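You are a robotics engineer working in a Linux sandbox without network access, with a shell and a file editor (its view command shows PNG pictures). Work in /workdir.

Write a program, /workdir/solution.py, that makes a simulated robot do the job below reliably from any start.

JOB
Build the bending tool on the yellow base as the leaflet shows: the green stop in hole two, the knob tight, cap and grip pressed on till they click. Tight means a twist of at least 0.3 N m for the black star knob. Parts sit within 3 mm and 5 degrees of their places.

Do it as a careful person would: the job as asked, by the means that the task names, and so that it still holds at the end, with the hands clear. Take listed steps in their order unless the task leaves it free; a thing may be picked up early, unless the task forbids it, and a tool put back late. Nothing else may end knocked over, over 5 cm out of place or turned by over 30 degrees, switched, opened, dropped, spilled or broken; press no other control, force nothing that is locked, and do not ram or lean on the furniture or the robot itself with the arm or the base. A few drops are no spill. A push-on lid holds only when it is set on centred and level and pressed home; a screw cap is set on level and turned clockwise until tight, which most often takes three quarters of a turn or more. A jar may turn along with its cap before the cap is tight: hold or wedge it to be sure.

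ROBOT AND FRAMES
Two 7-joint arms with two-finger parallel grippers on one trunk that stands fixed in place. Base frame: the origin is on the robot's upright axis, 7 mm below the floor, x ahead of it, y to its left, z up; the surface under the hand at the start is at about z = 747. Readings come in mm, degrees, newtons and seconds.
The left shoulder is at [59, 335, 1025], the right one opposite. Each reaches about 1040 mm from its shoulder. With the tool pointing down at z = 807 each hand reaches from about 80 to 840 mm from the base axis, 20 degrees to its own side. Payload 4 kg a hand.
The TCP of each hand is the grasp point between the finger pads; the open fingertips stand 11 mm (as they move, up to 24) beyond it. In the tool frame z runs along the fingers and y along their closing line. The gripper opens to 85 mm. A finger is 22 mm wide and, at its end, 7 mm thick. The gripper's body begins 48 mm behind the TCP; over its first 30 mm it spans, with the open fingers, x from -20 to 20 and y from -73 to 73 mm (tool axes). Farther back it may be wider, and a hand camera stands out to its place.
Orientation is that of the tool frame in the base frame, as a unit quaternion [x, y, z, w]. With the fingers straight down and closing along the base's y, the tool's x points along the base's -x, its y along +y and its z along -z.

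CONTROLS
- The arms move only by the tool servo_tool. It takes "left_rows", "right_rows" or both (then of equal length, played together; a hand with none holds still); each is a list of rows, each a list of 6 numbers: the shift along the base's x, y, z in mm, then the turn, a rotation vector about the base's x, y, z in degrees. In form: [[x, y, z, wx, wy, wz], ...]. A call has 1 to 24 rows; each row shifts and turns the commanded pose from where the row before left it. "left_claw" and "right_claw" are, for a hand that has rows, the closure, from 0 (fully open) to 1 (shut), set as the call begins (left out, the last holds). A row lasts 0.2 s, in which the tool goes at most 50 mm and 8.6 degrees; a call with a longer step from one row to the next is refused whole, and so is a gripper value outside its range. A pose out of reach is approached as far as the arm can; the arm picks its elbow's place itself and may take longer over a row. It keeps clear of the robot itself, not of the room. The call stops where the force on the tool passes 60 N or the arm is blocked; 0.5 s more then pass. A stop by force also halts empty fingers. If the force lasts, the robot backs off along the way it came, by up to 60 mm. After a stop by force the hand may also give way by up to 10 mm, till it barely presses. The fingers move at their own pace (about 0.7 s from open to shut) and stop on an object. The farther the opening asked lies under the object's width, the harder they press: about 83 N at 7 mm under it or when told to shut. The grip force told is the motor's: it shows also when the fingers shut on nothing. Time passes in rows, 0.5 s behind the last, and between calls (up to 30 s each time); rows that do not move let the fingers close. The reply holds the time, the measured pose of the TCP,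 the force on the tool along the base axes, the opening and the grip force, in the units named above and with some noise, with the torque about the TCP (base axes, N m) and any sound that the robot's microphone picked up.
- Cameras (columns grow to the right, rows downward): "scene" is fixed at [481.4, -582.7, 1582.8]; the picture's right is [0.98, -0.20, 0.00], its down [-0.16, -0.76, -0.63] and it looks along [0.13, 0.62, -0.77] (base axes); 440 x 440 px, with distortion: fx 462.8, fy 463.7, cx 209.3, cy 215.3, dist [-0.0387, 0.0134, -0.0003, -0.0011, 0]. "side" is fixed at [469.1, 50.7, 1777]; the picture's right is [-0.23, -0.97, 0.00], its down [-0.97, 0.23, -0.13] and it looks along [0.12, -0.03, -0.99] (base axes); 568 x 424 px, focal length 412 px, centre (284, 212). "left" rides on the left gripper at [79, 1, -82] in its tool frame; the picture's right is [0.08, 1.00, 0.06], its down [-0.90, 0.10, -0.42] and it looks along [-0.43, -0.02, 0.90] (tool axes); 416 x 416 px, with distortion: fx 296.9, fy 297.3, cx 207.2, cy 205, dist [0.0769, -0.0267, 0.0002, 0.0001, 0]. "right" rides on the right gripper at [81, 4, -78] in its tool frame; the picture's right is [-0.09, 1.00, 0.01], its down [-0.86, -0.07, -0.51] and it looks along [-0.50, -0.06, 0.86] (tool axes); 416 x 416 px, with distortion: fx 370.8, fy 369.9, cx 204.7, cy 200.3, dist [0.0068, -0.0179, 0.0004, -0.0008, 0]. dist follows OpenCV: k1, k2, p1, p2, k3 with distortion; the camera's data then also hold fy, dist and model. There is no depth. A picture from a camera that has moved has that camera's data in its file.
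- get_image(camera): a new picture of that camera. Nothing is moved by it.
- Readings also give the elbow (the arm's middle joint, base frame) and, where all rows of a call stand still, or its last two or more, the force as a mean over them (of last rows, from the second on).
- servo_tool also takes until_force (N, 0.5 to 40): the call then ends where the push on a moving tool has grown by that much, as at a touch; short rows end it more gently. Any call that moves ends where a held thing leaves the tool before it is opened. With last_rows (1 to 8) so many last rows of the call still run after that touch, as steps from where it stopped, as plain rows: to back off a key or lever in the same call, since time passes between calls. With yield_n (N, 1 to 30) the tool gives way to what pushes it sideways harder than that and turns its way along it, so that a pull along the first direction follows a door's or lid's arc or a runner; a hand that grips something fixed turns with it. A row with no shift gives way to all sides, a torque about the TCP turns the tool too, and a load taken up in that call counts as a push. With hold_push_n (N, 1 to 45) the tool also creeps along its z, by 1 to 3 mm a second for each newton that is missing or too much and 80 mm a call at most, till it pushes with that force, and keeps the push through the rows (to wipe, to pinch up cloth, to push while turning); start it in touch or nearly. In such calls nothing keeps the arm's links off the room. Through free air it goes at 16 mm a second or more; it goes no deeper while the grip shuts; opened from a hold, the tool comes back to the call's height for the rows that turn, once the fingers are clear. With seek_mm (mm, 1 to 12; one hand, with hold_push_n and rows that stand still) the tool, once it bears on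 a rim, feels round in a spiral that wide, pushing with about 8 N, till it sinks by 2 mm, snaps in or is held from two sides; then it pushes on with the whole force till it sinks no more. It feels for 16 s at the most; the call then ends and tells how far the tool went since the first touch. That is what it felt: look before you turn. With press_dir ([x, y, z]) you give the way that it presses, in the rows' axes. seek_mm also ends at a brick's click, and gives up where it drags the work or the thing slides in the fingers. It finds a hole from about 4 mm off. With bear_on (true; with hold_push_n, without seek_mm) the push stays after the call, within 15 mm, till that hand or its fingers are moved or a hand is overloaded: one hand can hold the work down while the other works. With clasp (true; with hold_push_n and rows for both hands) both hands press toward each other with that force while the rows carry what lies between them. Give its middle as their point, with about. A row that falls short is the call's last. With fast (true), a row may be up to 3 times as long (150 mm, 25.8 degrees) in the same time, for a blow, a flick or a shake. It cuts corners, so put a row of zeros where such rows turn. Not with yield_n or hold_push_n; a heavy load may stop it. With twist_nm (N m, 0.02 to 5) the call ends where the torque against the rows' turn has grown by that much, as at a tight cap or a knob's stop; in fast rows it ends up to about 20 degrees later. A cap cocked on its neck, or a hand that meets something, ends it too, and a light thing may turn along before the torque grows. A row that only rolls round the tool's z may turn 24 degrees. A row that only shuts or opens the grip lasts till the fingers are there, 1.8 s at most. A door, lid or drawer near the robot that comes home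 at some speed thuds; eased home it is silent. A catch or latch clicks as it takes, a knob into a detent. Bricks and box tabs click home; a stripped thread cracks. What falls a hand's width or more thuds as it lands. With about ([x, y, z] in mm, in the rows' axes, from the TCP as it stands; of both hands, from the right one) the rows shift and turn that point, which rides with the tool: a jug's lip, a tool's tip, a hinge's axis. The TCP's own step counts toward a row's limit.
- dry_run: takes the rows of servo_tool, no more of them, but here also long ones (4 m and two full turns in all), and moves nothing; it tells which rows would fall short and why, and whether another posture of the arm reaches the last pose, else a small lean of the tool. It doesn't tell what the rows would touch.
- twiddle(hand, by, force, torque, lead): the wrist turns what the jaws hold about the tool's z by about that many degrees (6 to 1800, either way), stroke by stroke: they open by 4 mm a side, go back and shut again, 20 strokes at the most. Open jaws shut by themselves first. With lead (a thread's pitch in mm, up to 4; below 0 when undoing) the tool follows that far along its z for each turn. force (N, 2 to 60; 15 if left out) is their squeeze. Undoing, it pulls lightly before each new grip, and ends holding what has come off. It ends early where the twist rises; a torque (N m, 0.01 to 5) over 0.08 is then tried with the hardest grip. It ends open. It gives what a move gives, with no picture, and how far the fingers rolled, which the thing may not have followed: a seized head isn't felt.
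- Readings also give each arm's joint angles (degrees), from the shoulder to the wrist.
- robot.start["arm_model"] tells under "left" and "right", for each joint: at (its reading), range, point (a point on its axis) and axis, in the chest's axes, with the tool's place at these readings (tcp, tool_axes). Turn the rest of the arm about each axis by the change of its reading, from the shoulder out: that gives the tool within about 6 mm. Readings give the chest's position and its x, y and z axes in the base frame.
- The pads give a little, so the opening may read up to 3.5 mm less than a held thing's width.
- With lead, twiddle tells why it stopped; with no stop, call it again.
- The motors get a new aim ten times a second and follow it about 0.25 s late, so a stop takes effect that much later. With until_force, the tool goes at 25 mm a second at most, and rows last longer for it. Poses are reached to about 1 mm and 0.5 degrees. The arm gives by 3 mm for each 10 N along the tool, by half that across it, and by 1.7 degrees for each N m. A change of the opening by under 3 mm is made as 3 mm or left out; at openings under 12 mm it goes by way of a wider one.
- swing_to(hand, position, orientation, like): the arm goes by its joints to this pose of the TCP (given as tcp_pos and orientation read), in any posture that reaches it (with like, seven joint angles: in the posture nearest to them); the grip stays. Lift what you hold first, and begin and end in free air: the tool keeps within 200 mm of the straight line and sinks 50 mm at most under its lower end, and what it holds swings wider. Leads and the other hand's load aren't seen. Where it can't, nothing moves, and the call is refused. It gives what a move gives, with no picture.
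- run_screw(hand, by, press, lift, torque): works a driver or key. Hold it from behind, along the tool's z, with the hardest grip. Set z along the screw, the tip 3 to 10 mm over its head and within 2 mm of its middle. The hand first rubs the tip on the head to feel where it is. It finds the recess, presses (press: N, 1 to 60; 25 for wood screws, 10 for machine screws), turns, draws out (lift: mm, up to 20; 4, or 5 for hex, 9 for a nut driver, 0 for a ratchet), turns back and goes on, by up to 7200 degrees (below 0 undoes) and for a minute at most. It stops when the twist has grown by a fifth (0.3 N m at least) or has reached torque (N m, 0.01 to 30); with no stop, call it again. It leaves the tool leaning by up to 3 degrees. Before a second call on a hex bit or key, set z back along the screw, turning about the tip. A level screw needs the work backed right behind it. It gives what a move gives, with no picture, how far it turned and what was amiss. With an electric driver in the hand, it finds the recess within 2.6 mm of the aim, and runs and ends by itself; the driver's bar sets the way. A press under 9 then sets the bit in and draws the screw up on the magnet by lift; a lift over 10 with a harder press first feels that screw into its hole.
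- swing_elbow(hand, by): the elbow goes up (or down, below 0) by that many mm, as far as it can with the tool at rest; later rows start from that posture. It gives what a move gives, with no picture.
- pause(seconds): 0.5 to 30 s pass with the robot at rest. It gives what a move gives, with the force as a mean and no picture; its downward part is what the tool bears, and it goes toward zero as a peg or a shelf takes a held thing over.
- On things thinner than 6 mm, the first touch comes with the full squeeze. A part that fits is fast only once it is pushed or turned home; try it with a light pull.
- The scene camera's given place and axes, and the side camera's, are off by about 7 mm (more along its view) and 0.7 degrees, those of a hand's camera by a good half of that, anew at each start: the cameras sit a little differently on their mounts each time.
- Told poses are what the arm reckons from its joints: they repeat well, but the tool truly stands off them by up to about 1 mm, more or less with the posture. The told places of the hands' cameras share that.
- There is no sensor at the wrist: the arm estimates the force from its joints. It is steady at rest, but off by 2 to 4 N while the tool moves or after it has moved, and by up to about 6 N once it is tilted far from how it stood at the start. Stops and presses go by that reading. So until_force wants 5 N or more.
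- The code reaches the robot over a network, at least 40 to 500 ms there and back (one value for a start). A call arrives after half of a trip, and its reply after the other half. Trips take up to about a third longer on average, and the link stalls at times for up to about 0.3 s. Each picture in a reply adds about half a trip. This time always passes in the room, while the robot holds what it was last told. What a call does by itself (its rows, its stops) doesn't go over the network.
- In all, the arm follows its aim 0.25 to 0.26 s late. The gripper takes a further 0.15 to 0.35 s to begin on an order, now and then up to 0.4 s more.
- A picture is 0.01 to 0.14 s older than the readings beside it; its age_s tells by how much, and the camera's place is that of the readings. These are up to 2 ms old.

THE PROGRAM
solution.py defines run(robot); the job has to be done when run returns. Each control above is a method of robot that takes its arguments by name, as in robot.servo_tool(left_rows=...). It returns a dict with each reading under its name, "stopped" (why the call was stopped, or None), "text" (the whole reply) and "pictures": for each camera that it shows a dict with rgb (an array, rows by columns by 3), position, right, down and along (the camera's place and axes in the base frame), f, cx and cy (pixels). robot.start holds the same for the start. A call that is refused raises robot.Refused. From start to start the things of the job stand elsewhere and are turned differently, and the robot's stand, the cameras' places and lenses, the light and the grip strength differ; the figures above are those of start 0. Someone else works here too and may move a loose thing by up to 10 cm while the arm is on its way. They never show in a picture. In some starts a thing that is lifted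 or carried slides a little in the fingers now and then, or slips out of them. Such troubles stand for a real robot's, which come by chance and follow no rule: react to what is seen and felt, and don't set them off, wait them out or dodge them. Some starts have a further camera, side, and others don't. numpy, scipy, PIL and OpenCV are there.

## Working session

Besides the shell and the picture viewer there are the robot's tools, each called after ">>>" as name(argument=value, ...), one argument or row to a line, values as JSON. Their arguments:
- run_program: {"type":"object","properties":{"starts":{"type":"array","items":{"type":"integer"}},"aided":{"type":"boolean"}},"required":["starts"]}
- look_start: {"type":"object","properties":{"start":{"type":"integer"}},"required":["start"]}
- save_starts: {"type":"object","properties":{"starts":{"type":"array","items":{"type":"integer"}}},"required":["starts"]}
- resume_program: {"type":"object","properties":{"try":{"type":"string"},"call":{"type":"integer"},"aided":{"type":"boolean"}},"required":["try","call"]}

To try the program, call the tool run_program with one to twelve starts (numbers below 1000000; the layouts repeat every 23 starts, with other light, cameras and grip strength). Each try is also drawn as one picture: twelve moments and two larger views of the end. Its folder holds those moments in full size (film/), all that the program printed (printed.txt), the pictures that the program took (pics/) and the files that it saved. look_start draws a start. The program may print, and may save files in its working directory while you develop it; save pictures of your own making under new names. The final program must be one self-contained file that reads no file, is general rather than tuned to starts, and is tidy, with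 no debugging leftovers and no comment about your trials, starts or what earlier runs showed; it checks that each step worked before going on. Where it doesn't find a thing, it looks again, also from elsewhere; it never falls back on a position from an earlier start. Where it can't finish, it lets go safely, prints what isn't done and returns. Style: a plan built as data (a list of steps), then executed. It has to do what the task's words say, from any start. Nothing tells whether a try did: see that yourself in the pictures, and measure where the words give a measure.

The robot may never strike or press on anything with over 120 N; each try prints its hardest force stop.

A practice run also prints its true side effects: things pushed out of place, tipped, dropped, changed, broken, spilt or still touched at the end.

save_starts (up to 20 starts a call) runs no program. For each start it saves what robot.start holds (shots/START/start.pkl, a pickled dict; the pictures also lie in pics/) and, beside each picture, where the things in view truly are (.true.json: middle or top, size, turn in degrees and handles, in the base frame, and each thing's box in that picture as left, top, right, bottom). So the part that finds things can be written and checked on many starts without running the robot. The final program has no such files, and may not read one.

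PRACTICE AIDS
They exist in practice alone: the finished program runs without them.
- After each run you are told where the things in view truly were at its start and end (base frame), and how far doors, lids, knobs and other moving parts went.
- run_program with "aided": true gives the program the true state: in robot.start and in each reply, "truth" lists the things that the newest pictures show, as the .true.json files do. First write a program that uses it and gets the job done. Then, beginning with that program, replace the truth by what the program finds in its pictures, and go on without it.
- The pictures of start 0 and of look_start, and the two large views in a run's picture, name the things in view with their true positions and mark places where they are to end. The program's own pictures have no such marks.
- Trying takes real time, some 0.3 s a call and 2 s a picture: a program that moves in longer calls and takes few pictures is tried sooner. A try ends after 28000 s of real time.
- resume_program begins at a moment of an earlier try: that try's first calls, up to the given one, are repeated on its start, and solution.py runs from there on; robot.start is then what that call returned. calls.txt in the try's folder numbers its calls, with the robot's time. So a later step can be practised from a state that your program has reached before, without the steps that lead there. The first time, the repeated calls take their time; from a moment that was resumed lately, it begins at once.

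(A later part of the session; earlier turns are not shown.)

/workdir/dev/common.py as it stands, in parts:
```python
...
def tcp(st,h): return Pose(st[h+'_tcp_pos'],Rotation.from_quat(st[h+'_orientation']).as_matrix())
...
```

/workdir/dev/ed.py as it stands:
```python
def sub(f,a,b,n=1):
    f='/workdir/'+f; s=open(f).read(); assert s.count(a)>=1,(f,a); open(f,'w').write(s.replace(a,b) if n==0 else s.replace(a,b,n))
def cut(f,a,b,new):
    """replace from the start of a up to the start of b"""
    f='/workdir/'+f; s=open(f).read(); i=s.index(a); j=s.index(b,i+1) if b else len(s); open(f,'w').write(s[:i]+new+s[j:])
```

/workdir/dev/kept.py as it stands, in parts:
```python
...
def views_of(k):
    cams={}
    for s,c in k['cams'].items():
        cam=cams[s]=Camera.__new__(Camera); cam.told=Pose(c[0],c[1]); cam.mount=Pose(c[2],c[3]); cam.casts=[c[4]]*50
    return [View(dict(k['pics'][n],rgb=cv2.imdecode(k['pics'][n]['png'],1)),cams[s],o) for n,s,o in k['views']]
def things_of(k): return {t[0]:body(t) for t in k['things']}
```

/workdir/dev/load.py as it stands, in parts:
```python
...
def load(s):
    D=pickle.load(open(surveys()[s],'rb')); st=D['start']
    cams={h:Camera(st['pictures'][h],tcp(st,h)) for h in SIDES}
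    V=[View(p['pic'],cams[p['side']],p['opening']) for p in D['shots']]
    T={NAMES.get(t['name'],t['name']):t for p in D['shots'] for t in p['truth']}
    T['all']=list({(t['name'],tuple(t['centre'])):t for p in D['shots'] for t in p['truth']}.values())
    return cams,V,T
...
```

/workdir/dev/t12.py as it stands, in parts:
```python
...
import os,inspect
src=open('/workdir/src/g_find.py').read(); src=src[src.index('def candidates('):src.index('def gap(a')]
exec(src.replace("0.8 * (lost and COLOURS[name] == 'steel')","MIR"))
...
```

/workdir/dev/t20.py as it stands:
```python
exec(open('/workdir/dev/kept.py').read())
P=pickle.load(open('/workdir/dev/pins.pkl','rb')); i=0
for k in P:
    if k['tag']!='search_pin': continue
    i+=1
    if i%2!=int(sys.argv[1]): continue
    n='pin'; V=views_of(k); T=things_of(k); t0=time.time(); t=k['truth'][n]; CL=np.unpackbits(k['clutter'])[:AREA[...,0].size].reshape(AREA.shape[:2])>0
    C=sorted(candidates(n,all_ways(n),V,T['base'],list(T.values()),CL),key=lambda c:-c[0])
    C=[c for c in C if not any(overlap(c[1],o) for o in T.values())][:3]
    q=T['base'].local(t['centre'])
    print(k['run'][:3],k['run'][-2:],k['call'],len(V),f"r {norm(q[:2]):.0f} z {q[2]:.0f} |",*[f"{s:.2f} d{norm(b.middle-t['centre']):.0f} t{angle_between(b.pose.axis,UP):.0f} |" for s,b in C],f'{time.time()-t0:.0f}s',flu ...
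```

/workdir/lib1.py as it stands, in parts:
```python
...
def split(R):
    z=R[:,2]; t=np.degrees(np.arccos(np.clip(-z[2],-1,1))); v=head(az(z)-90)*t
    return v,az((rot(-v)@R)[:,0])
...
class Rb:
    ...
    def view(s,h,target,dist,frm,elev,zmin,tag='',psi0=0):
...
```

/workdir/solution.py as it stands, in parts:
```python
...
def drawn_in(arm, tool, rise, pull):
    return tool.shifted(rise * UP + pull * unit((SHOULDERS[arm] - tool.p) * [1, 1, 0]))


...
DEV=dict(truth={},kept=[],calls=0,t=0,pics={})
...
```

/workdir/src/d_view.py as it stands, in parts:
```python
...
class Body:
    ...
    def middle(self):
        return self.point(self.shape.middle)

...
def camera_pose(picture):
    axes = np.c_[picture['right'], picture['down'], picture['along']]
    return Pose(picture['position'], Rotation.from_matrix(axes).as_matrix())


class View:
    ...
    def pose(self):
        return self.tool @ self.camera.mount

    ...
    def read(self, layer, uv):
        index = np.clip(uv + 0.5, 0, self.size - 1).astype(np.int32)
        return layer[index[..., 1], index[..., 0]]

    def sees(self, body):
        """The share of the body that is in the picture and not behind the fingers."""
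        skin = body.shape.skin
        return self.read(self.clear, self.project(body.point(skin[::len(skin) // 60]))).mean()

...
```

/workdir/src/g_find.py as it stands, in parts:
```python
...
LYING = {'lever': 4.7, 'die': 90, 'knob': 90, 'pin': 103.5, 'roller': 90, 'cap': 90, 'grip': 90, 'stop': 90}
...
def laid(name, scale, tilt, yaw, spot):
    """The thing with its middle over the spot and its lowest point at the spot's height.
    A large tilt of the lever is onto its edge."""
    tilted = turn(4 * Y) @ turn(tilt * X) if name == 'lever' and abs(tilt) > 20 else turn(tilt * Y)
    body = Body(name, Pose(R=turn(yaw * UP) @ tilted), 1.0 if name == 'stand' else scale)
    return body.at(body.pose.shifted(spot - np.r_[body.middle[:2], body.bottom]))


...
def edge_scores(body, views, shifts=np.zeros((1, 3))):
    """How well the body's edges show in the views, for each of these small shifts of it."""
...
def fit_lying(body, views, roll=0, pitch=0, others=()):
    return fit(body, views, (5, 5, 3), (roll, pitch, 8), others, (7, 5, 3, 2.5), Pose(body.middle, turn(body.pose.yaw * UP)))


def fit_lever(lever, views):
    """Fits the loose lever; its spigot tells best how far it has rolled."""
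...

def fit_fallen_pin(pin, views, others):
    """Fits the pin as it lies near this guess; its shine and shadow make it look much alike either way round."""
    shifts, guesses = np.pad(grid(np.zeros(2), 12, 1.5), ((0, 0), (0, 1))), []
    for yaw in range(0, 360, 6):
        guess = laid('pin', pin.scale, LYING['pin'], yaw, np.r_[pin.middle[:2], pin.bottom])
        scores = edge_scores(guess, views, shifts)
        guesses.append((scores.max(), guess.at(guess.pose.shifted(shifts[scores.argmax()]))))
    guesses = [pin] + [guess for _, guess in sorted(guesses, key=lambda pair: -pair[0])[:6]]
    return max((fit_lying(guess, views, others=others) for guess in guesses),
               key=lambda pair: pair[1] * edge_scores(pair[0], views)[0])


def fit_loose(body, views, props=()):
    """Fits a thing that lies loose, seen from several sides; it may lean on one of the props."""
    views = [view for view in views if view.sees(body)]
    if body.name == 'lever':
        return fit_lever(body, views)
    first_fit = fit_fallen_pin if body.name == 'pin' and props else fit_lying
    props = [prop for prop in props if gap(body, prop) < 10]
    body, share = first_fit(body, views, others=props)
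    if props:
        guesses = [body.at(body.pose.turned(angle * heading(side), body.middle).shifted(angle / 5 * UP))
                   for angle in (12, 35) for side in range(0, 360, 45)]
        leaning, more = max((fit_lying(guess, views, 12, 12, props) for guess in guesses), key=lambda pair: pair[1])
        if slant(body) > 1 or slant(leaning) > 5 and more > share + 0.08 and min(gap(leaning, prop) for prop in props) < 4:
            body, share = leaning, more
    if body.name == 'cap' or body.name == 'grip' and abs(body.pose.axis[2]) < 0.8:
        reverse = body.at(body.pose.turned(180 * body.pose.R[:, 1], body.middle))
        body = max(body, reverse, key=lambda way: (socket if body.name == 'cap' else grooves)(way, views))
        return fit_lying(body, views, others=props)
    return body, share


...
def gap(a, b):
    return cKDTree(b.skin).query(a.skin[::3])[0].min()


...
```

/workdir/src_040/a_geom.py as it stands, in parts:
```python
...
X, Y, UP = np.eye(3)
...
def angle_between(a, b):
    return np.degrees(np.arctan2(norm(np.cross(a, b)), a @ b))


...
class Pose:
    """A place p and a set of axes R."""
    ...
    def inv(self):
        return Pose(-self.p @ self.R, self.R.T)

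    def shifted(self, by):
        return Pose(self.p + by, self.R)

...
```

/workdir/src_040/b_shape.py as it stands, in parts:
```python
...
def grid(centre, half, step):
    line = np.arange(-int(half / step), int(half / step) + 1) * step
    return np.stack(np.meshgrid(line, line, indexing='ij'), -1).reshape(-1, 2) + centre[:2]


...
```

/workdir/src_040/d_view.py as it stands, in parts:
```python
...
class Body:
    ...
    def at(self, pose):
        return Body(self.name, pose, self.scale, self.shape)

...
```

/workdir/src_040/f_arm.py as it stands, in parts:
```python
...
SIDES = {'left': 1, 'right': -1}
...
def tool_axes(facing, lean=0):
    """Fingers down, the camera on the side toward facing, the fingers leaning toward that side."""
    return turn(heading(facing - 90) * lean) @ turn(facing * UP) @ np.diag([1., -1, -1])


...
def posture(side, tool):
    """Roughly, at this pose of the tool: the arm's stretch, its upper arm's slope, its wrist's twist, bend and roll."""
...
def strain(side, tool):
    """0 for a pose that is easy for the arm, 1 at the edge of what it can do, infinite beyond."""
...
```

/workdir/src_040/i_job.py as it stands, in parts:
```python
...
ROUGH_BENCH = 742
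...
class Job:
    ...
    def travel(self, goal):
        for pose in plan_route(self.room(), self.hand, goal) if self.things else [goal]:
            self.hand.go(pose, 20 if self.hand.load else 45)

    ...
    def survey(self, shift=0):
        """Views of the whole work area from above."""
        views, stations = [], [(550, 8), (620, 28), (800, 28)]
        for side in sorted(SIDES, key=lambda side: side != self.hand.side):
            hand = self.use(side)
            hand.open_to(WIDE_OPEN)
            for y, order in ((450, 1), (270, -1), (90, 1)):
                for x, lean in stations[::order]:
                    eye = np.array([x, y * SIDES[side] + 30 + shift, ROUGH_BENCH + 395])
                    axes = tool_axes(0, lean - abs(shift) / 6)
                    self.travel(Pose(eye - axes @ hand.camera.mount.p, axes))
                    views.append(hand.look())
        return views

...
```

```bash
cd /workdir && cat src/f_arm.py src/h_plan.py
```

```text
# ---------------------------------------------------------------- arms

SIDES = {'left': 1, 'right': -1}
SHOULDERS = {side: np.array([59, 335 * sign, 1025]) for side, sign in SIDES.items()}
UPPER_ARM, FOREARM, WRIST = 421, 314.4, 309.5
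PARKED_JOINTS = [-50, 20, -28, 85, 10, 78, 0]
FINGER_GAP, WIDE_OPEN = 5, 85


class Setback(Exception):
    """A step did not go as planned."""


def tool_axes(facing, lean=0):
    """Fingers down, the camera on the side toward facing, the fingers leaning toward that side."""
    return turn(heading(facing - 90) * lean) @ turn(facing * UP) @ np.diag([1., -1, -1])


def limbs(side, tool):
    """Roughly where the elbow and the wrist are, from the shoulder, at this pose of the tool."""
    wrist = tool.p - WRIST * tool.axis - SHOULDERS[side]
    ahead, outward = unit(wrist), unit([-wrist[1], wrist[0], 0]) * SIDES[side]
    aside = unit(unit(UP - ahead * ahead[2]) + 0.27 * outward)
    along = min((UPPER_ARM ** 2 - FOREARM ** 2 + wrist @ wrist) / (2 * norm(wrist)), UPPER_ARM - 1)
    return along * ahead + np.sqrt(UPPER_ARM ** 2 - along ** 2) * aside, wrist


def posture(side, tool):
    """Roughly, at this pose of the tool: the arm's stretch, its upper arm's slope, its wrist's twist, bend and roll."""
    elbow, wrist = limbs(side, tool)
    forearm = unit(wrist - elbow)
    fold = unit(forearm * (elbow @ forearm) - elbow) @ unit(tool.axis - forearm * (tool.axis @ forearm))
    cosines = fold, forearm @ tool.axis, unit(wrist)[2], unit(wrist) @ elbow / UPPER_ARM
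    twist, bend, dip, spread = np.degrees(np.arccos(np.clip(cosines, -1, 1)))
    return norm(wrist), 90 - dip + spread, twist, bend, bearing(forearm @ tool.R)


def strain(side, tool):
    """0 for a pose that is easy for the arm, 1 at the edge of what it can do, infinite beyond."""
    stretch, slope, twist, bend, roll = posture(side, tool)
    from_other_arm = norm((tool(-WRIST * UP) - SHOULDERS[side] * [1, -1, 1])[:2])
    worst = max(0, (stretch - 660) / 68, (360 - stretch) / 70, (slope - 74) / 16, (twist - 50) / 55,
                (40 - bend) / 22, (bend - 90) / 20, (abs(roll) - 70) / 75, (290 - from_other_arm) / 120)
    return worst ** 2 if worst <= 1 else np.inf


def moment(side, tool, weight):
    """The shoulder's load in N m, with this weight in the hand."""
    elbow, wrist = limbs(side, tool)
    return norm((19.4 * elbow + 19.1 * wrist + (10.2 + weight) * (tool.p - SHOULDERS[side]))[:2]) / 1000


def way(side, start, goal, pace=45, roll=None):
    """Poses along the straight way, a row apart; the wrist rolls the way round that its range allows."""
    leans = [swing(-UP, pose.axis) for pose in (start, goal)]
    first, last = (bearing(turn(-lean) @ pose.R[:, 0]) for lean, pose in zip(leans, (start, goal)))
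    tipping = norm(leans[1] - leans[0])

    def spun(spin):
        count = int(max(norm(goal.p - start.p) / pace, (np.hypot(tipping, spin) + tipping / 2) / 8.4)) + 1
        return [Pose(start.p + t * (goal.p - start.p),
                     turn(leans[0] + t * (leans[1] - leans[0])) @ tool_axes(first + t * spin))
                for t in np.linspace(0, 1, count + 1)]

    poses = spun(wrap(last - first))
    rolls = ([] if roll is None else [roll]) + [posture(side, pose)[-1] for pose in poses]
    laps = round((rolls[-1] - rolls[0] - wrap(np.diff(rolls)).sum()) / 360)
    return spun(wrap(last - first) + 360 * laps) if laps else poses


def rows_along(poses):
    return [[*(b.p - a.p), *turn_vector(b.R @ a.R.T)] for a, b in zip(poses, poses[1:])]


class Hand:
    """An arm with its gripper and camera; load is the part that it holds, in the tool frame."""

    def __init__(self, robot, side):
        self.robot, self.side, self.reply = robot, side, robot.start
        self.aim, self.load, self.bias, self.last_seen, self.sounds = self.tool, None, None, None, ''
        self.camera = Camera(robot.start['pictures'].get(side) or self.picture(), self.tool)
        self.parking = Pose([430, 560 * SIDES[side], 1060], tool_axes(30 * SIDES[side]))

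    def reading(self, name):
        return np.array(self.reply[f'{self.side}_{name}'], float)

    @property
    def tool(self):
        return Pose(self.reading('tcp_pos'), Rotation.from_quat(self.reading('orientation')).as_matrix())

    @property
    def opening(self):
        return float(self.reading('gripper_width'))

    @property
    def roll(self):
        return -SIDES[self.side] * self.reading('joint angles')[6]

    @property
    def touched(self):
        return 'as much as was asked' in (self.reply['stopped'] or '')

    @property
    def laden(self):
        return bool(self.load) and self.reading('grip_force') > 1.5 and self.opening > 5

    def carried(self, tool=None):
        return self.load.at((tool or self.tool) @ self.load.pose)

    def note(self, reply):
        self.reply = reply
        self.sounds += f" {reply.get('heard') or ''}"

    def picture(self):
        return self.robot.get_image(camera=self.side)['pictures'][self.side]

    def look(self):
        self.rest()
        return View(self.picture(), self.camera, self.opening)

    def rest(self, seconds=0.5):
        self.note(self.robot.pause(seconds=seconds))

    def twist(self, samples=6):
        """The mean torque about the upright."""
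        total = 0
        for _ in range(samples):
            self.rest()
            total += self.reading('torque')[2]
        return total / samples

    def send(self, rows, **options):
        """Plays the rows; tells whether they ran to their end."""
        for first in range(0, len(rows), 24):
            options[f'{self.side}_rows'] = np.array(rows[first:first + 24], float).tolist()
            self.note(self.robot.servo_tool(**options))
            if self.reply['stopped'] or 'out of reach' in self.reply['text']:
                self.aim = self.tool
                return False
        return True

    def move(self, goal, pace, **options):
        """Goes straight to the goal, more slowly if the arm can't keep up; tells whether it touched nothing."""
        start, line = self.aim, unit(goal.p - self.aim.p)
        ended = self.send(rows_along(way(self.side, start, goal, pace, self.roll)), **options)
        if ended:
            self.aim = goal
        elif self.touched:
            self.aim = Pose(start.p + line * (line @ (self.tool.p - start.p)), self.tool.R)
        elif 'was blocked;' in self.reply['text'] and pace > 4 and norm(self.reading('ft_force')) < 15:
            return self.move(goal, pace / 3, **options)
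        else:
            raise Setback(f"the {self.side} hand was stopped ({self.reply['stopped'] or 'out of reach'})")
        return ended

    def go(self, goal, pace=45, **options):
        """Moves through free air."""
        if not self.move(goal, pace, **options):
            raise Setback(f'the {self.side} hand touched something')
        self.allow_for_sag()

    def allow_for_sag(self):
        """In free air: lets later moves make up for how far the arm hangs off its aim."""
        aim, tool = self.aim, self.tool
        self.aim = Pose((aim.p + tool.p) / 2, turn(turn_vector(tool.R @ aim.R.T) / 2) @ aim.R)

    def lower(self, goal, force=8):
        """Goes down to the goal or until it touches, and eases off; gives how far above the goal it got."""
        self.move(goal, 2, until_force=force)
        reached = self.tool.p[2]
        if reached > self.aim.p[2] + 1:
            self.move(self.aim.shifted((reached - self.aim.p[2]) * UP), 10)
        return reached - goal.p[2]

    def push_down(self, force):
        self.send(np.zeros((6, 6)), hold_push_n=force, press_dir=[0, 0, -1])
        self.aim = self.tool

    def unwind(self):
        """From free air: parks the arm in its usual posture if it has wound itself up at the shoulder."""
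        joints = self.reading('joint angles')
        if joints[1] < 0 or np.abs(joints - PARKED_JOINTS).max() > 45:
            log('UNWIND', self.side, joints)  # DEV
            self.note(self.robot.swing_to(hand=self.side, position=self.parking.p.tolist(), like=PARKED_JOINTS,
                                          orientation=Rotation.from_matrix(self.parking.R).as_quat().tolist()))
            self.aim = self.tool
        log('   parked', self.side, self.reading('joint angles'))  # DEV

    def open_to(self, opening):
        self.send(np.zeros((1, 6)), **{f'{self.side}_claw': float(np.clip(1 - opening / WIDE_OPEN, 0, 1))})

    def let_go(self):
        self.open_to(self.opening + 2 * FINGER_GAP)
        self.aim, self.load = self.tool, None


# ---------------------------------------------------------------- choosing holds and routes

HOVER = 110
ANY_SIDE, LEANS = range(0, 360, 15), range(-60, 61, 12)
LOBES, NOTCHES = range(0, 360, 60), range(30, 360, 60)
ASTRIDE, FROM_FOOT = [*range(66, 115, 12), *range(-114, -65, 12)], (132, -132, 144, -144)


class Grasp(NamedTuple):
    """Where a part may be held: its width there, how far above its foot the fingertips stay, the sides
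    that the camera may be on (all alike to the part), how the fingers may lean, and how far along it is.
    An endwise grasp has the pads on the ends of a part that lies on its side, the lower one at the floor."""
    width: float
    floor: float
    sides: range = ANY_SIDE
    leans: range = LEANS
    along: float = 0
    cost: float = 0
    endwise: bool = False


def by_the_ends(name):
    return Grasp(SHAPES[name].skin[:, 2].max(), 0, ANY_SIDE, (0, 180), cost=0.5, endwise=True)


GRASPS = {
    'ring': [Grasp(36, 1.4), Grasp(36, 3.5, cost=1)], 'washer': [Grasp(34, 1.4), Grasp(34, 2.8, cost=1)],
    'die': [Grasp(50, 3)], 'pin': [Grasp(12, 19.5)], 'roller': [Grasp(32, 3)],
    'cap': [Grasp(22, 2.5)], 'grip': [Grasp(26, 32)], 'stop': [Grasp(28, 36)],
    'knob': [Grasp(37.5, 11, NOTCHES), Grasp(41.7, 11, LOBES, cost=1)],
    # The lever tapers, so the pads bear on it with their edges; these go beside its centre of gravity.
    'lever': [Grasp(36.5 - x / 10, 14, (180,), (lean,), 83 + x + np.clip(lean / 3, -4, 4), abs(x) / 8)
              for x in (0, -6, 6) for lean in range(-30, 31, 10)],
}
SPIGOT_GRASPS = [Grasp(12, LEVER_TOP + 3, (side,), range(-24, 49, 8), SPIGOT, 0.8 + abs(abs(side) - 90) / 40)
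                 for side in (-115, -90, -65, 65, 90, 115)]
# These don't do for fitting a part; they serve to lay it down elsewhere or another way up.
MAKESHIFT_GRASPS = {
    'die': [Grasp(50, 1, ANY_SIDE, ASTRIDE), Grasp(50, 3, ANY_SIDE, FROM_FOOT), by_the_ends('die')],
    'pin': [Grasp(12, 19.5, ANY_SIDE, ASTRIDE), Grasp(12, -12, ANY_SIDE, ASTRIDE, cost=0.5),
            Grasp(12, -7, ANY_SIDE, FROM_FOOT, cost=0.5), by_the_ends('pin')],
    'roller': [Grasp(32, -1, ANY_SIDE, ASTRIDE), Grasp(32, 1, ANY_SIDE, FROM_FOOT), by_the_ends('roller')],
    'knob': [Grasp(41.7, 7, LOBES, ASTRIDE), Grasp(37.5, 2.5, NOTCHES, FROM_FOOT),
             Grasp(41.7, 2.5, LOBES, FROM_FOOT, cost=1), by_the_ends('knob')],
    'cap': [Grasp(22, -4, ANY_SIDE, ASTRIDE), Grasp(22, -7.5, ANY_SIDE, FROM_FOOT), by_the_ends('cap')],
    'grip': [Grasp(26, 25, ANY_SIDE, ASTRIDE), Grasp(26, 20, ANY_SIDE, FROM_FOOT), by_the_ends('grip')],
    'stop': [Grasp(28, 28, ANY_SIDE, ASTRIDE), Grasp(28, 28, ANY_SIDE, FROM_FOOT), by_the_ends('stop')],
    'lever': [Grasp(36.5, 14, (0,), range(0, 31, 10), 80), *SPIGOT_GRASPS,
              *(Grasp(8, 14, (side,), (0, 180), BALANCE[0], endwise=True) for side in ASTRIDE)],
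}


class Transfer(NamedTuple):
    """How a part gets to a target: hold is the tool's pose in the part's frame."""
    cost: float = np.inf
    side: str = ''
    width: float = 0
    hold: Pose = None
    target: Pose = None


def gripper_boxes(width, spare):
    """One side of the gripper as boxes: x, y and z ranges, the radius of the edges, the least gap to keep."""
    inner, outer, tip = width / 2, min(width / 2 + spare, WIDE_OPEN / 2), fingertip(width)
    return np.array([(-11, 11, inner, outer + 6.5, tip - 38, tip, 3.2, 1.2),
                     (-9, 9, inner, outer + 13, tip - 50, tip - 6, 2, 1.5),
                     (-19.5, 19.5, inner - 3, outer + 33, tip - 62, tip - 40, 6, 2.5),
                     (-20, 20, 9, 71, -105, tip - 60, 10, 3),
                     (-20, 20, -40, 40, -105, -51, 2, 3),
                     (-45, 45, -45, 45, -380, -85, 44, 8),
                     (-55, -30, -18, 18, -118, -82, 2, 6),
                     (40, 100, -18, 18, -118, -76, 2, 6),
                     (35, 80, -47, 47, -162, -143, 2, 8)])


class Room:
    """The bench and the things on it, as something to keep clear of."""

    def __init__(self, bodies, bench):
        self.points, self.bench = np.vstack([body.skin for body in bodies]), bench
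        self.tree = cKDTree(self.points)

    def gaps(self, tool, width, spare=0):
        """For each box of the gripper: its gap to the things, its height over the bench, the least allowed."""
        boxes = gripper_boxes(width, spare)
        low, high, radius, least = boxes[:, 0:6:2], boxes[:, 1:6:2], boxes[:, 6], boxes[:, 7]
        middle, half = (low + high) / 2, (high - low) / 2 - radius[:, None]
        bottom = np.minimum(tool(middle), tool(middle * [1, -1, 1]))[:, 2] - half @ np.abs(tool.R[2]) - radius
        points = self.points[self.points[:, 2] > bottom.min() + (1 if spare else -40)]
        x, y, z = tool.inv()(points).T
        near = np.c_[x, np.abs(y), z][(np.abs(x - 20) < 115) & (np.abs(y) < 105) & (z < 60)]
        gaps = norm(np.maximum(np.abs(near[:, None] - middle) - half, 0)).min(0, initial=200) - radius
        return gaps, bottom - self.bench, least

    def crowding(self, tool, width):
        """0 if the opened gripper comes down to this pose with room to spare, infinite if it can't."""
        worst = 0
        for lift in (0, 20, 40):
            gaps, heights, least = self.gaps(tool.shifted(lift * UP), width, FINGER_GAP)
            if (np.minimum(gaps, heights + 1) < least).any():
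                return np.inf
            worst = max(worst, np.sum((least / gaps) ** 2))
        return worst

    def leeway(self, hand, tool):
        """The least gap around the hand and its load at this pose."""
        leeway = np.min(self.gaps(tool, hand.opening)[:2])
        if hand.load:
            skin = hand.carried(tool).skin[::7]
            leeway = min(leeway, self.tree.query(skin, distance_upper_bound=40)[0].min(), skin[:, 2].min() - self.bench)
        return leeway


def cheapest(options, further_cost, limit=np.inf):
    """The best of the (cost, option) pairs under the limit; the further cost is reckoned only where it can matter."""
    best = limit, None
    for cost, option in sorted(options, key=lambda pair: pair[0]):
        if cost < best[0]:
            best = min(best, (cost + further_cost(option), option), key=lambda pair: pair[0])
    return best


def hold_pose(part, grasp, lean, side):
    """The tool in the part's frame, with as much of the pads on the part as its floor and the bench allow."""
    if grasp.endwise:
        tilt, beyond = (90, -4) if part.name == 'lever' else (LYING[part.name], 4.5)
        axes = tool_axes(side, tilt) @ turn((90 + lean) * UP)
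        centre = part.scale * (grasp.along * X + (grasp.floor + grasp.width / 2) * UP)
        return Pose(centre + (beyond - fingertip(grasp.width * part.scale)) * axes[:, 2], axes)
    axes, (cos, sin, _) = tool_axes(side, lean), np.maximum(heading(abs(lean)), 0)
    tip = part.scale * (grasp.along * X + grasp.floor * UP) + (4 + 7 * sin) * UP
    beyond, tilt = min(5, abs(lean) / 3) * cos, angle_between(part.pose.axis, UP)
    if 37 < tilt < 143:
        headroom = part.pose(tip)[2] - part.bottom - 2 - (grasp.width / 2 + 8) * abs(part.pose.R[2] @ axes[:, 1])
        beyond = np.clip(headroom, 4.5, 12) - 4 - 7 * abs(heading(abs(lean) - tilt)[1])
    return Pose(tip + np.sign(lean) * beyond * heading(side) - (fingertip(grasp.width * part.scale) - 4) * axes[:, 2], axes)


def effort(arm, tool, rise, shunned):
    """How hard it is for the arm to come down to this pose; poses like those that have failed count extra."""
    lean, skew = angle_between(tool.axis, -UP), abs(tool.R[2, 1])
    grazing = max(0, angle_between(tool.R @ [-80, 0, 95], -UP) - 50)
    failures = sum(np.exp(-(norm(turn_vector(tool.R @ pose.R.T)) / 20) ** 2 - (norm(tool.p - pose.p) / 40) ** 2)
                   for side, pose in shunned if side == arm)
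    strains = strain(arm, tool), strain(arm, tool.shifted(rise * UP))
    reaching = sum(strains) / 2 + (max(0, max(strains) - 0.7) / 0.2) ** 2
    return reaching + (lean / 55) ** 2 + (grazing / 40) ** 2 + 3 * skew + failures


def burden(arm, tool, weight):
    """What it costs to hold this weight at this pose; far out, the shoulder may be too weak for it."""
    return max(0, (moment(arm, tool, weight) - 31) / 2) ** 2


def plan_transfer(room, part, targets, rise, grasps, shunned, weight=0, sequel=lambda target: 0):
    """The easiest way to take the part from where it lies to one of the targets in one hold; sequel gives
    the cost of going on from there."""
    def cost(pose, side, height, load):
        return effort(arm, pose @ holds[side], height, shunned) + (heavy and burden(arm, pose @ holds[side], load))

    def crowding(pose, side):
        return room.crowding(pose @ holds[side], width)

    def carrying(target):
        tipping = wrap(lean, 180) * (1 - np.cos(np.radians(wrap(target.yaw - part.pose.yaw) / 2)))
        return heavy * ((tipping / 10) ** 2 + abs(part.pose.R[2, 1] * (grasp.along - BALANCE[0])) / 15)

    best, heavy, sequel = Transfer(), part.name == 'lever', functools.cache(sequel)
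    for arm, grasp in itertools.product(SIDES, grasps):
        width = grasp.width * part.scale
        for lean in sorted(grasp.leans, key=abs):
            holds = {side: hold_pose(part, grasp, lean, side) for side in grasp.sides}
            taking, first = cheapest([(grasp.cost + cost(part.pose, side, HOVER + 30 * heavy, weight), side) for side in holds],
                                     lambda side: crowding(part.pose, side), best.cost)
            if first is not None:
                total, end = cheapest([(taking + carrying(target) + cost(target, side, rise, max(weight, 12)), (target, side))
                                       for target in targets for side in holds],
                                      lambda end: crowding(*end) + sequel(end[0]), best.cost)
                if end:
                    best = Transfer(total, arm, width, holds[first], end[0] @ Pose(R=turn((end[1] - first) * UP)))
    return best


def free_turns(room, lever):
    """The angles by which the fitted lever can swing without meeting anything."""
    def clear(angle):
        skin = lever.at(lever.pose.turned(angle * UP, lever.pose.p)).skin[lever.shape.skin[:, 0] > 32]
        return room.tree.query(skin[::3], distance_upper_bound=5)[0].min() > 4

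    sweeps = [list(itertools.takewhile(clear, range(5 * sign, 130 * sign, 5 * sign))) for sign in (1, -1)]
    return sorted((angle for sweep in sweeps for angle in sweep[:-1]), key=abs)


def plan_push(room, lever, depth, shunned):
    """The arm and the pose for pushing the lever this far down by its heel, with the fingers shut."""
    options = []
    for arm, side, lean in itertools.product(SIDES, (0, 180), (8, 16, 24, 32)):
        axes = tool_axes(lever.pose.yaw + side, -lean if side else lean)
        tool = Pose(lever.point(HEEL) - 2 * lever.pose.R[:, 0] - fingertip(0) * axes[:, 2], axes)
        options.append((effort(arm, tool, 60, shunned), (arm, tool)))
    return cheapest(options, lambda option: room.crowding(option[1].shifted(-depth * UP), 0))[1]


def helix(tool, centre, angle):
    """Poses, a row apart, that follow the knob along its thread by this angle, clockwise if positive."""
    return [tool.turned(-part * UP, centre).shifted(-PITCH * part / 360 * UP)
            for part in np.linspace(0, angle, int(abs(angle) / 7.6) + 2)]


def plan_stroke(room, knob, shunned):
    """The arm, the first pose and the angle of the handiest stroke on the knob."""
    grasp, options = GRASPS['knob'][0], []
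    for arm, lean, side, angle in itertools.product(SIDES, (0, 8, 16, 24), grasp.sides, (60, 120, 180)):
        start = knob.pose @ hold_pose(knob, grasp, lean, side)
        hardest = max(effort(arm, tool, 40, shunned) for tool in helix(start, knob.pose.p, angle)[::2])
        options.append((hardest + 72 / angle + lean / 30, (arm, start, angle)))
    return cheapest(options, lambda option: max(room.crowding(tool, grasp.width * knob.scale + 5)
                                                for tool in helix(option[1], knob.pose.p, option[2])[::2]))[1]


def drawn_in(arm, tool, rise, pull):
    return tool.shifted(rise * UP + pull * unit((SHOULDERS[arm] - tool.p) * [1, 1, 0]))


def plan_route(room, hand, goal):
    """Poses to pass on the way to the goal: straight there, or higher up and nearer to the shoulder."""
    def trouble(route):
        poses = [pose for a, b in zip([hand.aim] + route, route) for pose in way(hand.side, a, b, 20)[1:]]
        return sum(20 * ramp(room.leeway(hand, pose), 25, 0) ** 3 + ramp(strain(hand.side, pose), 0.7, 1.3) ** 2
                   for pose in poses)

    routes = [(0, [goal])]
    for rise, pull in itertools.product((30, 70, 130, 200), (0, 60, 150)):
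        level = min(hand.aim.p[2], goal.p[2]) + rise
        first, last = (drawn_in(hand.side, pose, max(level - pose.p[2], rise - 70, 0), pull) for pose in (hand.aim, goal))
        upright = Pose([450, (first.p[1] + last.p[1]) / 2, room.bench + 240], tool_axes(0))
        cost = 0.2 + (rise + pull) / 300
        routes += [(cost, [first, last, goal]), (cost + 0.7, [first, upright, last, goal])]
    return cheapest(routes, trouble)[1]


def plan_view(room, hand, spot, distance, earlier):
    """A pose from which the hand's camera sees the spot, and from another side than the earlier views did."""
    options = []
    for facing, lean, extra in itertools.product(ANY_SIDE, range(-15, 46, 15), (0, 60, 130)):
        axes = tool_axes(facing, lean)
        ray = axes @ hand.camera.mount.R @ unit([0, -0.1, 1])
        tool = Pose(spot - (distance + extra) * ray - axes @ hand.camera.mount.p, axes)
        likeness = sum(np.exp(-(angle_between(ray, spot - view.pose.p) / 25) ** 2)
                       + np.exp(-(wrap(facing - view.tool.yaw) / 50) ** 2) for view in earlier)
        if tool.p[2] > room.bench + 125:
            options.append((strain(hand.side, tool) + 2 * likeness + extra / 100
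                            + norm(turn_vector(axes @ hand.aim.R.T)) / 400, tool))
    return cheapest(options, lambda tool: 0 if room.leeway(hand, tool) > 25 else np.inf)[1]
```

```bash
cd /workdir && export OMP_NUM_THREADS=1 && python - <<'E'
exec(open('dev/ed.py').read())
cut('src/g_find.py','def fit_fallen_pin','    if props:\n','''def fallen_pin(pin, views, bench):
    """The likeliest pose of the pin near this guess; lying, it looks much alike either way round."""
    shifts, guesses = np.pad(grid(np.zeros(2), 12, 1.5), ((0, 0), (0, 1))), []
    for yaw, level in itertools.product(range(0, 360, 6), [bench] + [pin.bottom] * int(pin.bottom > bench + 2)):
        guess = laid('pin', pin.scale, LYING['pin'], yaw, np.r_[pin.middle[:2], level])
        scores = edge_scores(guess, views, shifts)
        guesses.append((scores.max(), guess.at(guess.pose.shifted(shifts[scores.argmax()]))))
    guesses = [pin] + [guess for _, guess in sorted(guesses, key=lambda pair: -pair[0])[:6]]
    return max((fit_lying(guess, views) for guess in guesses), key=lambda pair: pair[1] * edge_scores(pair[0], views)[0])[0]


def fit_loose(body, views, props=()):
    """Fits a thing that lies loose, seen from several sides. One that has strayed may lean on one of the props,
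    of which the base is the first."""
    views = [view for view in views if view.sees(body)]
    if body.name == 'lever':
        return fit_lever(body, views)
    if body.name == 'pin' and props:
        body = fallen_pin(body, views, props[0].bottom)
    props = [prop for prop in props if gap(body, prop) < 10]
    body, share = fit_lying(body, views, others=props)
''')
sub('dev/t20.py',"if k['tag']!='search_pin': continue","""if k['tag']=='locate_pin' and k['run'][-2:]=='54' and sys.argv[1]=='0':
        T=things_of(k); b,s=fit_loose(T['pin'],views_of(k),[o for n,o in T.items() if n!='pin']); print('loc',k['call'],b.middle-k['truth']['pin']['centre'],angle_between(b.pose.axis,UP).round(),round(s,2))
    if k['tag']!='search_pin': continue""")
E
(python dev/t20.py 0 > /tmp/a0 & python dev/t20.py 1 > /tmp/a1; wait; sort /tmp/a0 /tmp/a1)
```

```text
035 22 703 4 r 173 z 9 | 0.29 d1 t103 | 0.29 d270 t103 | 0.26 d269 t103 | 10s
035 22 760 18 r 173 z 9 | 0.25 d1 t103 | 0.18 d404 t104 | 0.17 d437 t104 | 28s
035 22 817 18 r 173 z 9 | 0.32 d0 t103 | 0.31 d0 t103 | 0.25 d0 t103 | 36s
035 22 850 4 r 173 z 9 | 0.10 d534 t0 | 0.00 d538 t104 | 24s
035 36 862 4 r 313 z 9 | 0.30 d1 t104 | 0.28 d1 t104 | 0.23 d377 t104 | 10s
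036 17 596 4 r 207 z 9 | 0.41 d1 t103 | 0.32 d303 t104 | 0.30 d303 t104 | 16s
036 17 856 4 r 214 z 9 | 0.32 d1 t104 | 0.30 d1 t103 | 0.27 d218 t103 | 14s
036 22 631 4 r 322 z 9 | 0.30 d2 t104 | 0.30 d2 t104 | 0.28 d2 t104 | 13s
036 38 571 4 r 341 z 9 | 0.27 d3 t103 | 0.25 d2 t103 | 0.23 d3 t103 | 12s
036 38 682 4 r 336 z 9 | 0.24 d2 t104 | 0.24 d2 t104 | 0.23 d338 t103 | 16s
041 43 1084 4 r 265 z 9 | 0.45 d1 t104 | 0.39 d1 t104 | 0.36 d2 t104 | 11s
041 43 835 4 r 238 z 26 | 0.21 d166 t103 | 0.17 d1 t104 | 0.15 d272 t114 | 15s
041 43 906 18 r 238 z 26 | 0.21 d657 t103 | 0.18 d657 t103 | 0.17 d654 t104 | 24s
041 43 976 18 r 238 z 26 | 0.19 d0 t104 | 0.15 d148 t41 | 0.13 d113 t103 | 32s
041 47 830 4 r 146 z 9 | 0.42 d1 t104 | 0.39 d1 t104 | 0.34 d2 t104 | 16s
041 54 1039 18 r 197 z 10 | 0.25 d20 t0 | 0.19 d552 t103 | 0.18 d564 t103 | 31s
041 54 1099 18 r 197 z 10 | 0.21 d12 t103 | 0.21 d7 t104 | 0.20 d559 t103 | 39s
041 54 1156 4 r 197 z 10 | 0.26 d218 t103 | 0.25 d5 t103 | 0.24 d217 t104 | 12s
041 54 941 4 r 197 z 10 | 0.31 d220 t104 | 0.25 d5 t103 | 0.23 d210 t103 | 11s
loc 1185 [ 0.4   0.7  -0.09] 104.0 0.45
loc 1206 [ 0.15  0.61 -0.42] 104.0 0.47
loc 1262 [ 0.1   0.49 -0.64] 104.0 0.43
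loc 1587 [ 0.85  0.06 -1.21] 104.0 0.41
loc 1817 [ 0.89  0.13 -1.43] 104.0 0.41
loc 2054 [12.78 -2.21 -2.28] 103.0 0.28
loc 2282 [10.8  -3.48 -1.09] 103.0 0.31
loc 2521 [ 0.97  0.08 -1.32] 104.0 0.4
loc 968 [ 0.35  0.45 -0.16] 104.0 0.44
```

```bash
cd /workdir && export OMP_NUM_THREADS=1 && sed -i 's/grid(np.zeros(2), 12, 1.5)/grid(np.zeros(2), 18, 1.5)/' src/g_find.py && (python dev/t20.py 0 > /tmp/a0 & python dev/t20.py 1 > /tmp/a1; wait; sort /tmp/a0 /tmp/a1 | grep -E 'loc| 54 | 43 '); cat src/a_geom.py; ./lg 041_start47 0 9999 | grep -B6 -A2 'out of reach' | cut -c1-200 | head -40
```

```text
041 43 1084 4 r 265 z 9 | 0.45 d1 t104 | 0.39 d1 t104 | 0.36 d2 t104 | 14s
041 43 835 4 r 238 z 26 | 0.21 d166 t103 | 0.17 d1 t104 | 0.16 d269 t103 | 18s
041 43 906 18 r 238 z 26 | 0.21 d657 t103 | 0.18 d657 t103 | 0.17 d654 t104 | 28s
041 43 976 18 r 238 z 26 | 0.19 d0 t104 | 0.10 d312 t103 | 0.09 d748 t0 | 36s
041 54 1039 18 r 197 z 10 | 0.27 d1 t104 | 0.23 d590 t103 | 0.19 d594 t103 | 33s
041 54 1099 18 r 197 z 10 | 0.30 d2 t104 | 0.21 d7 t104 | 0.20 d569 t103 | 41s
041 54 1156 4 r 197 z 10 | 0.33 d211 t134 | 0.26 d323 t103 | 0.25 d5 t103 | 14s
041 54 941 4 r 197 z 10 | 0.40 d217 t137 | 0.25 d5 t103 | 0.22 d213 t103 | 14s
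loc 1185 [ 0.4   0.7  -0.09] 104.0 0.45
loc 1206 [ 0.15  0.61 -0.42] 104.0 0.47
loc 1262 [ 0.1   0.49 -0.64] 104.0 0.43
loc 1587 [ 0.86  0.04 -1.3 ] 103.0 0.41
loc 1817 [ 0.93  0.15 -1.34] 103.0 0.41
loc 2054 [ 0.85  0.18 -1.14] 103.0 0.41
loc 2282 [ 0.92  0.06 -1.15] 104.0 0.42
loc 2521 [ 0.98  0.07 -1.32] 104.0 0.4
loc 968 [ 0.35  0.45 -0.16] 104.0 0.44
import functools
import itertools
from typing import NamedTuple

import cv2
import numpy as np
from scipy import ndimage
from scipy.spatial import cKDTree
from scipy.spatial.transform import Rotation

# ---------------------------------------------------------------- geometry (mm, degrees)

X, Y, UP = np.eye(3)


def norm(v):
    return np.linalg.norm(v, axis=-1)


def unit(v):
    v = np.asarray(v, float)
    return v / (norm(v)[..., None] + 1e-12)


def wrap(angle, period=360):
    return (angle + period / 2) % period - period / 2


def ramp(value, zero, one):
    return np.clip((value - zero) / (one - zero), 0, 1)


def heading(angle):
    a = np.radians(angle)
    return np.stack([np.cos(a), np.sin(a), np.zeros_like(a)], -1)


def bearing(v):
    return np.degrees(np.arctan2(v[..., 1], v[..., 0]))


def angle_between(a, b):
    return np.degrees(np.arctan2(norm(np.cross(a, b)), a @ b))


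def turn(vector):
    return cv2.Rodrigues(np.radians(np.asarray(vector, float)))[0]


def turn_vector(matrix):
    return Rotation.from_matrix(matrix).as_rotvec(degrees=True)


def swing(a, b):
    """The rotation vector of the least turn that takes direction a to direction b."""
    return unit(np.cross(a, b)) * angle_between(a, b)


class Pose:
    """A place p and a set of axes R."""

    def __init__(self, p=(0, 0, 0), R=None):
        self.p = np.array(p, float)
        self.R = np.eye(3) if R is None else R

    def __call__(self, points):
        return np.asarray(points, float) @ self.R.T + self.p

    def __matmul__(self, other):
        return Pose(self(other.p), self.R @ other.R)

    def inv(self):
        return Pose(-self.p @ self.R, self.R.T)

    def shifted(self, by):
        return Pose(self.p + by, self.R)

    def turned(self, vector, about):
        R = turn(vector)
        return Pose(about + R @ (self.p - about), R @ self.R)

    @property
    def axis(self):
        return self.R[:, 2]

    @property
    def yaw(self):
        return bearing(self.R[:, 0])
1288 parked left [-45. 18.9 -18.8 82.2 6.3 80.1 -3.8]
1288 == step 8 cap
1302 found cap [645.91 -43.08 734.4] 0.00 0.76 err [-0.1 -0.1 -1.7] tilt 0
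1320 locate cap [645.41 -43.15 735.44] [-0.49 -0.08 1.04] 0.00 0.39 [0.39] err [-0.6 -0.2 -0.6] tilt 0
1349 parked left [-57.3 21.5 -37.4 81.9 13. 80.7 -10.1]
1375 !! reach ['left_joint angles: [-57.2, 21.5, -37.3, 82.0, 13.0, 80.6, -10.1]', 'right_joint angles: [28.9, 65.3, -33.2, 1.1, 42.2, 96.6, -26.9]', 'right hand out of r
1375 SETBACK the right hand was stopped (out of reach) 
1378 !! reach ['left_joint angles: [-57.2, 21.5, -37.3, 82.0, 13.0, 80.6, -10.1]', 'right_joint angles: [28.2, 63.5, -33.1, 4.1, 42.0, 95.5, -28.1]', 'right hand out of r
1378 SETBACK the right hand was stopped (out of reach) 
1379 parked right [-58.3 22. -39.3 81.8 13.8 81.2 -11.1]
1379 == step 8 cap
```

```bash
cd /workdir && export OMP_NUM_THREADS=1 && grep -m2 '!! reach' runs/041_start47/log.txt | cut -c130-420; cat > dev/t21.py <<'E'
exec(open('/workdir/dev/common.py').read())
M={s:[] for s in SIDES}
for f in glob.glob('/workdir/shots/*/start.pkl'):
    st=pickle.load(open(f,'rb'))
    for s in SIDES: M[s].append((tcp(st,s).inv()@camera_pose(st['pictures'][s])).p)
for s in SIDES:
    print(s,len(M[s]),np.min(M[s],0),np.max(M[s],0))
    for shift in (0,55,-55):
        out=[]
        for y in (450,270,90):
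            for x,lean in [(550, 8), (620, 28), (800, 28)]:
                axes=tool_axes(0,lean-abs(shift)/6); P=[Pose(np.array([x,y*SIDES[s]+30+shift,ROUGH_BENCH+395])-axes@m,axes) for m in M[s]]
                out.append(f"{max(posture(s,p)[0] for p in P):.0f}/{max(strain(s,p) for p in P):.1f}")
        print(shift,*out)
E
python dev/t21.py; grep -l 'out of reach' runs/03[3-9]*/log.txt runs/04*/log.txt
```

```text
2, 1.1, 42.2, 96.6, -26.9]', 'right hand out of reach, approached as far as the arm can: row 5 (row 5: joint 4 at its end (1 is at the shoulder); short by 10.0 mm and 0.0 degrees)']
1, 4.1, 42.0, 95.5, -28.1]', 'right hand out of reach, approached as far as the arm can: row 3 (row 3: joint 4 at its end (1 is at the shoulder); short by 6.0 mm and 0.0 degrees)']
left 33 [ 74.17  -6.94 -85.67] [ 86.03   3.9  -78.26]
0 527/0.0 499/0.0 649/0.0 509/0.1 480/0.0 634/0.0 553/0.0 526/0.0 670/0.0
55 578/0.0 553/0.0 699/0.3 544/0.0 517/0.0 671/0.0 568/0.0 542/0.0 690/0.2
-55 551/0.0 524/0.0 676/0.1 552/0.0 525/0.0 677/0.1 609/0.0 585/0.0 724/0.9
right 33 [ 75.36  -5.34 -83.74] [ 86.     7.21 -76.96]
0 514/0.1 485/0.0 638/0.0 516/0.1 486/0.0 639/0.0 577/0.0 553/0.0 690/0.2
55 544/0.0 517/0.0 670/0.0 564/0.0 537/0.0 686/0.1 637/0.0 614/0.0 748/inf
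-55 561/0.0 535/0.0 684/0.1 545/0.0 517/0.0 670/0.0 587/0.0 562/0.0 705/0.4
runs/035_start26/log.txt
runs/035_start28/log.txt
runs/035_start32/log.txt
runs/036_start33/log.txt
runs/041_start47/log.txt
```

```bash
cd /workdir && export OMP_NUM_THREADS=1 && python - <<'E'
exec(open('dev/ed.py').read())
sub('src/i_job.py','''                    self.travel(Pose(eye - axes @ hand.camera.mount.p, axes))
''','''                    poses = [drawn_in(side, Pose(eye - axes @ hand.camera.mount.p, axes), 0, pull) for pull in (0, 25, 50)]
                    self.travel(min(poses, key=lambda pose: max(strain(side, pose), 0.6)))
''')
E
cat > final.sh <<'E'
#!/bin/sh
cd /workdir && cat src/*.py | grep -v '# DEV$' > solution.py && python -m py_compile solution.py && wc -l solution.py
E
chmod +x final.sh; ./final.sh; grep -nE '\b(log|keep|mark|off|describe)\(|traceback|\.score\b|open\(|truth' solution.py; cat > dev/lint.py <<'E'
import ast,re,collections,builtins
s=open('/workdir/solution.py').read(); t=ast.parse(s)
loads=collections.Counter(n.id for n in ast.walk(t) if isinstance(n,ast.Name) and isinstance(n.ctx,ast.Load))
attrs=collections.Counter(n.attr for n in ast.walk(t) if isinstance(n,ast.Attribute) and isinstance(n.ctx,ast.Load))
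for n in ast.walk(t):
    if isinstance(n,(ast.FunctionDef,ast.ClassDef)) and not loads[n.name] and not attrs[n.name] and not n.name.startswith('__'): print('unused def',n.name)
    if isinstance(n,ast.Attribute) and isinstance(n.ctx,ast.Store) and not attrs[n.attr]: print('unused attr',n.attr)
    if isinstance(n,ast.FunctionDef):
        L={m.id for m in ast.walk(n) if isinstance(m,ast.Name) and isinstance(m.ctx,ast.Load)}
        S={m.id for m in ast.walk(n) if isinstance(m,ast.Name) and isinstance(m.ctx,ast.Store)}|{a.arg for a in n.args.args}
        u=S-L-{'_','self'}
        if u: print('unused in',n.name,u)
for n in t.body:
    if isinstance(n,ast.Assign):
        for m in ast.walk(n):
            if isinstance(m,ast.Name) and isinstance(m.ctx,ast.Store) and not loads[m.id]: print('unused const',m.id)
defined={m.id for m in ast.walk(t) if isinstance(m,ast.Name) and isinstance(m.ctx,ast.Store)}|{m.arg for m in ast.walk(t) if isinstance(m,ast.arg)}|{m.name for m in ast.walk(t) if isinstance(m,(ast.FunctionDef,ast.ClassDef,ast.ExceptHandler))}|{(m.asname or m.name) for m in ast.walk(t) if isinstance(m,ast.alias)}|set(dir(builtins))
print('undefined',set(loads)-defined,'longest',max(map(len,s.split('\n'))))
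E
python dev/lint.py; for r in 035_start26 035_start28 035_start32 036_start33; do ./lg $r 0 9999 | grep -B3 'SETBACK.*out of reach' | grep -v '!! reach' | cut -c1-110 | head -4; done
```

```text
1955 solution.py
324:        self.tint = np.log(self.rgb + 8) @ np.float32([[1 / 3, 1, 0], [1 / 3, -1, 1], [1 / 3, 0, -1]])
unused def nearest_side
unused in push_heel {'short'}
unused def press
unused def screw
unused def straighten
undefined set() longest 135
963 track 15 [0.4 0.4 0.] -0.11 0.40 err [1.3 -0.5 -0.5] tilt 90
967 shut 0.20 32.90 33.59 49.0 [-0.09 0.05 -0.] 0.60 err [1.3 -0.4 0.5] tilt 90
969 SETBACK the right hand was stopped (out of reach) 
971 SETBACK the right hand was stopped (out of reach) 
218 hold 1.63 [-2.8 0.11 1.52] 0.58 12.60 -6.80 err [0.5 0.6 -0.5] tilt 1
218 SLID err [1.4 0.4 -3.7] tilt 1
227 SETBACK the right hand was stopped (out of reach) 
230 SETBACK the right hand was stopped (out of reach) 
432 shut 0.04 41.60 41.38 79.7 [-1.4 2.26 0.] 0.51 err [-2.3 2.5 -0.1] tilt 0
436 hold 0.07 [-0.02 0.02 0.12] 0.47 41.60 -0.30 err [-2.9 -0.3 2.4] tilt 0
437 SETBACK the right hand was stopped (out of reach) 
442 SETBACK the right hand was stopped (out of reach) 
629 parked right [-35.4 17.6 -4.6 83. 1.3 79.4 1.1]
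657 SETBACK the washer was not found 
660 SETBACK the left hand was stopped (out of reach) 
```

```bash
cd /workdir && grep -n 'nearest_side' -r src src_034 src_040 src_v1 dev/*.py runs/0{33_start15,35_start22,36_start17,41_start43}/solution.py | cut -c1-190; grep -n -A14 'def look_at' src/i_job.py
```

```text
src/i_job.py:127:    def nearest_side(self, spot):
src_034/i_job.py:124:    def nearest_side(self, spot):
src_040/i_job.py:126:    def nearest_side(self, spot):
src_v1/i_job.py:102:    def nearest_side(self, spot):
src_v1/i_job.py:131:            looks.insert(0, lambda: self.look_at(spot, (360, 330, 330, 300), self.nearest_side(spot)))
src_v1/i_job.py:146:                views = self.look_at(spot, distances, self.nearest_side(spot))
runs/033_start15/solution.py:1229:    def nearest_side(self, spot):
runs/035_start22/solution.py:1322:    def nearest_side(self, spot):
runs/036_start17/solution.py:1362:    def nearest_side(self, spot):
runs/041_start43/solution.py:1373:    def nearest_side(self, spot):
116:    def look_at(self, spot, distances, side=None):
117-        """Views of the spot from different sides."""
118-        hand, views = self.use(side or self.hand.side), []
119-        hand.open_to(WIDE_OPEN)
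120-        for distance in distances:
121-            pose = plan_view(self.room(), hand, spot, distance, views)
122-            if pose:
123-                self.travel(pose)
124-                views.append(hand.look())
125-        return views
126-
127-    def nearest_side(self, spot):
128-        return min(SIDES, key=lambda side: abs(spot[1] - 335 * SIDES[side]) - 150 * (side == self.hand.side))
129-
130-    def take_stock(self, shift):
```

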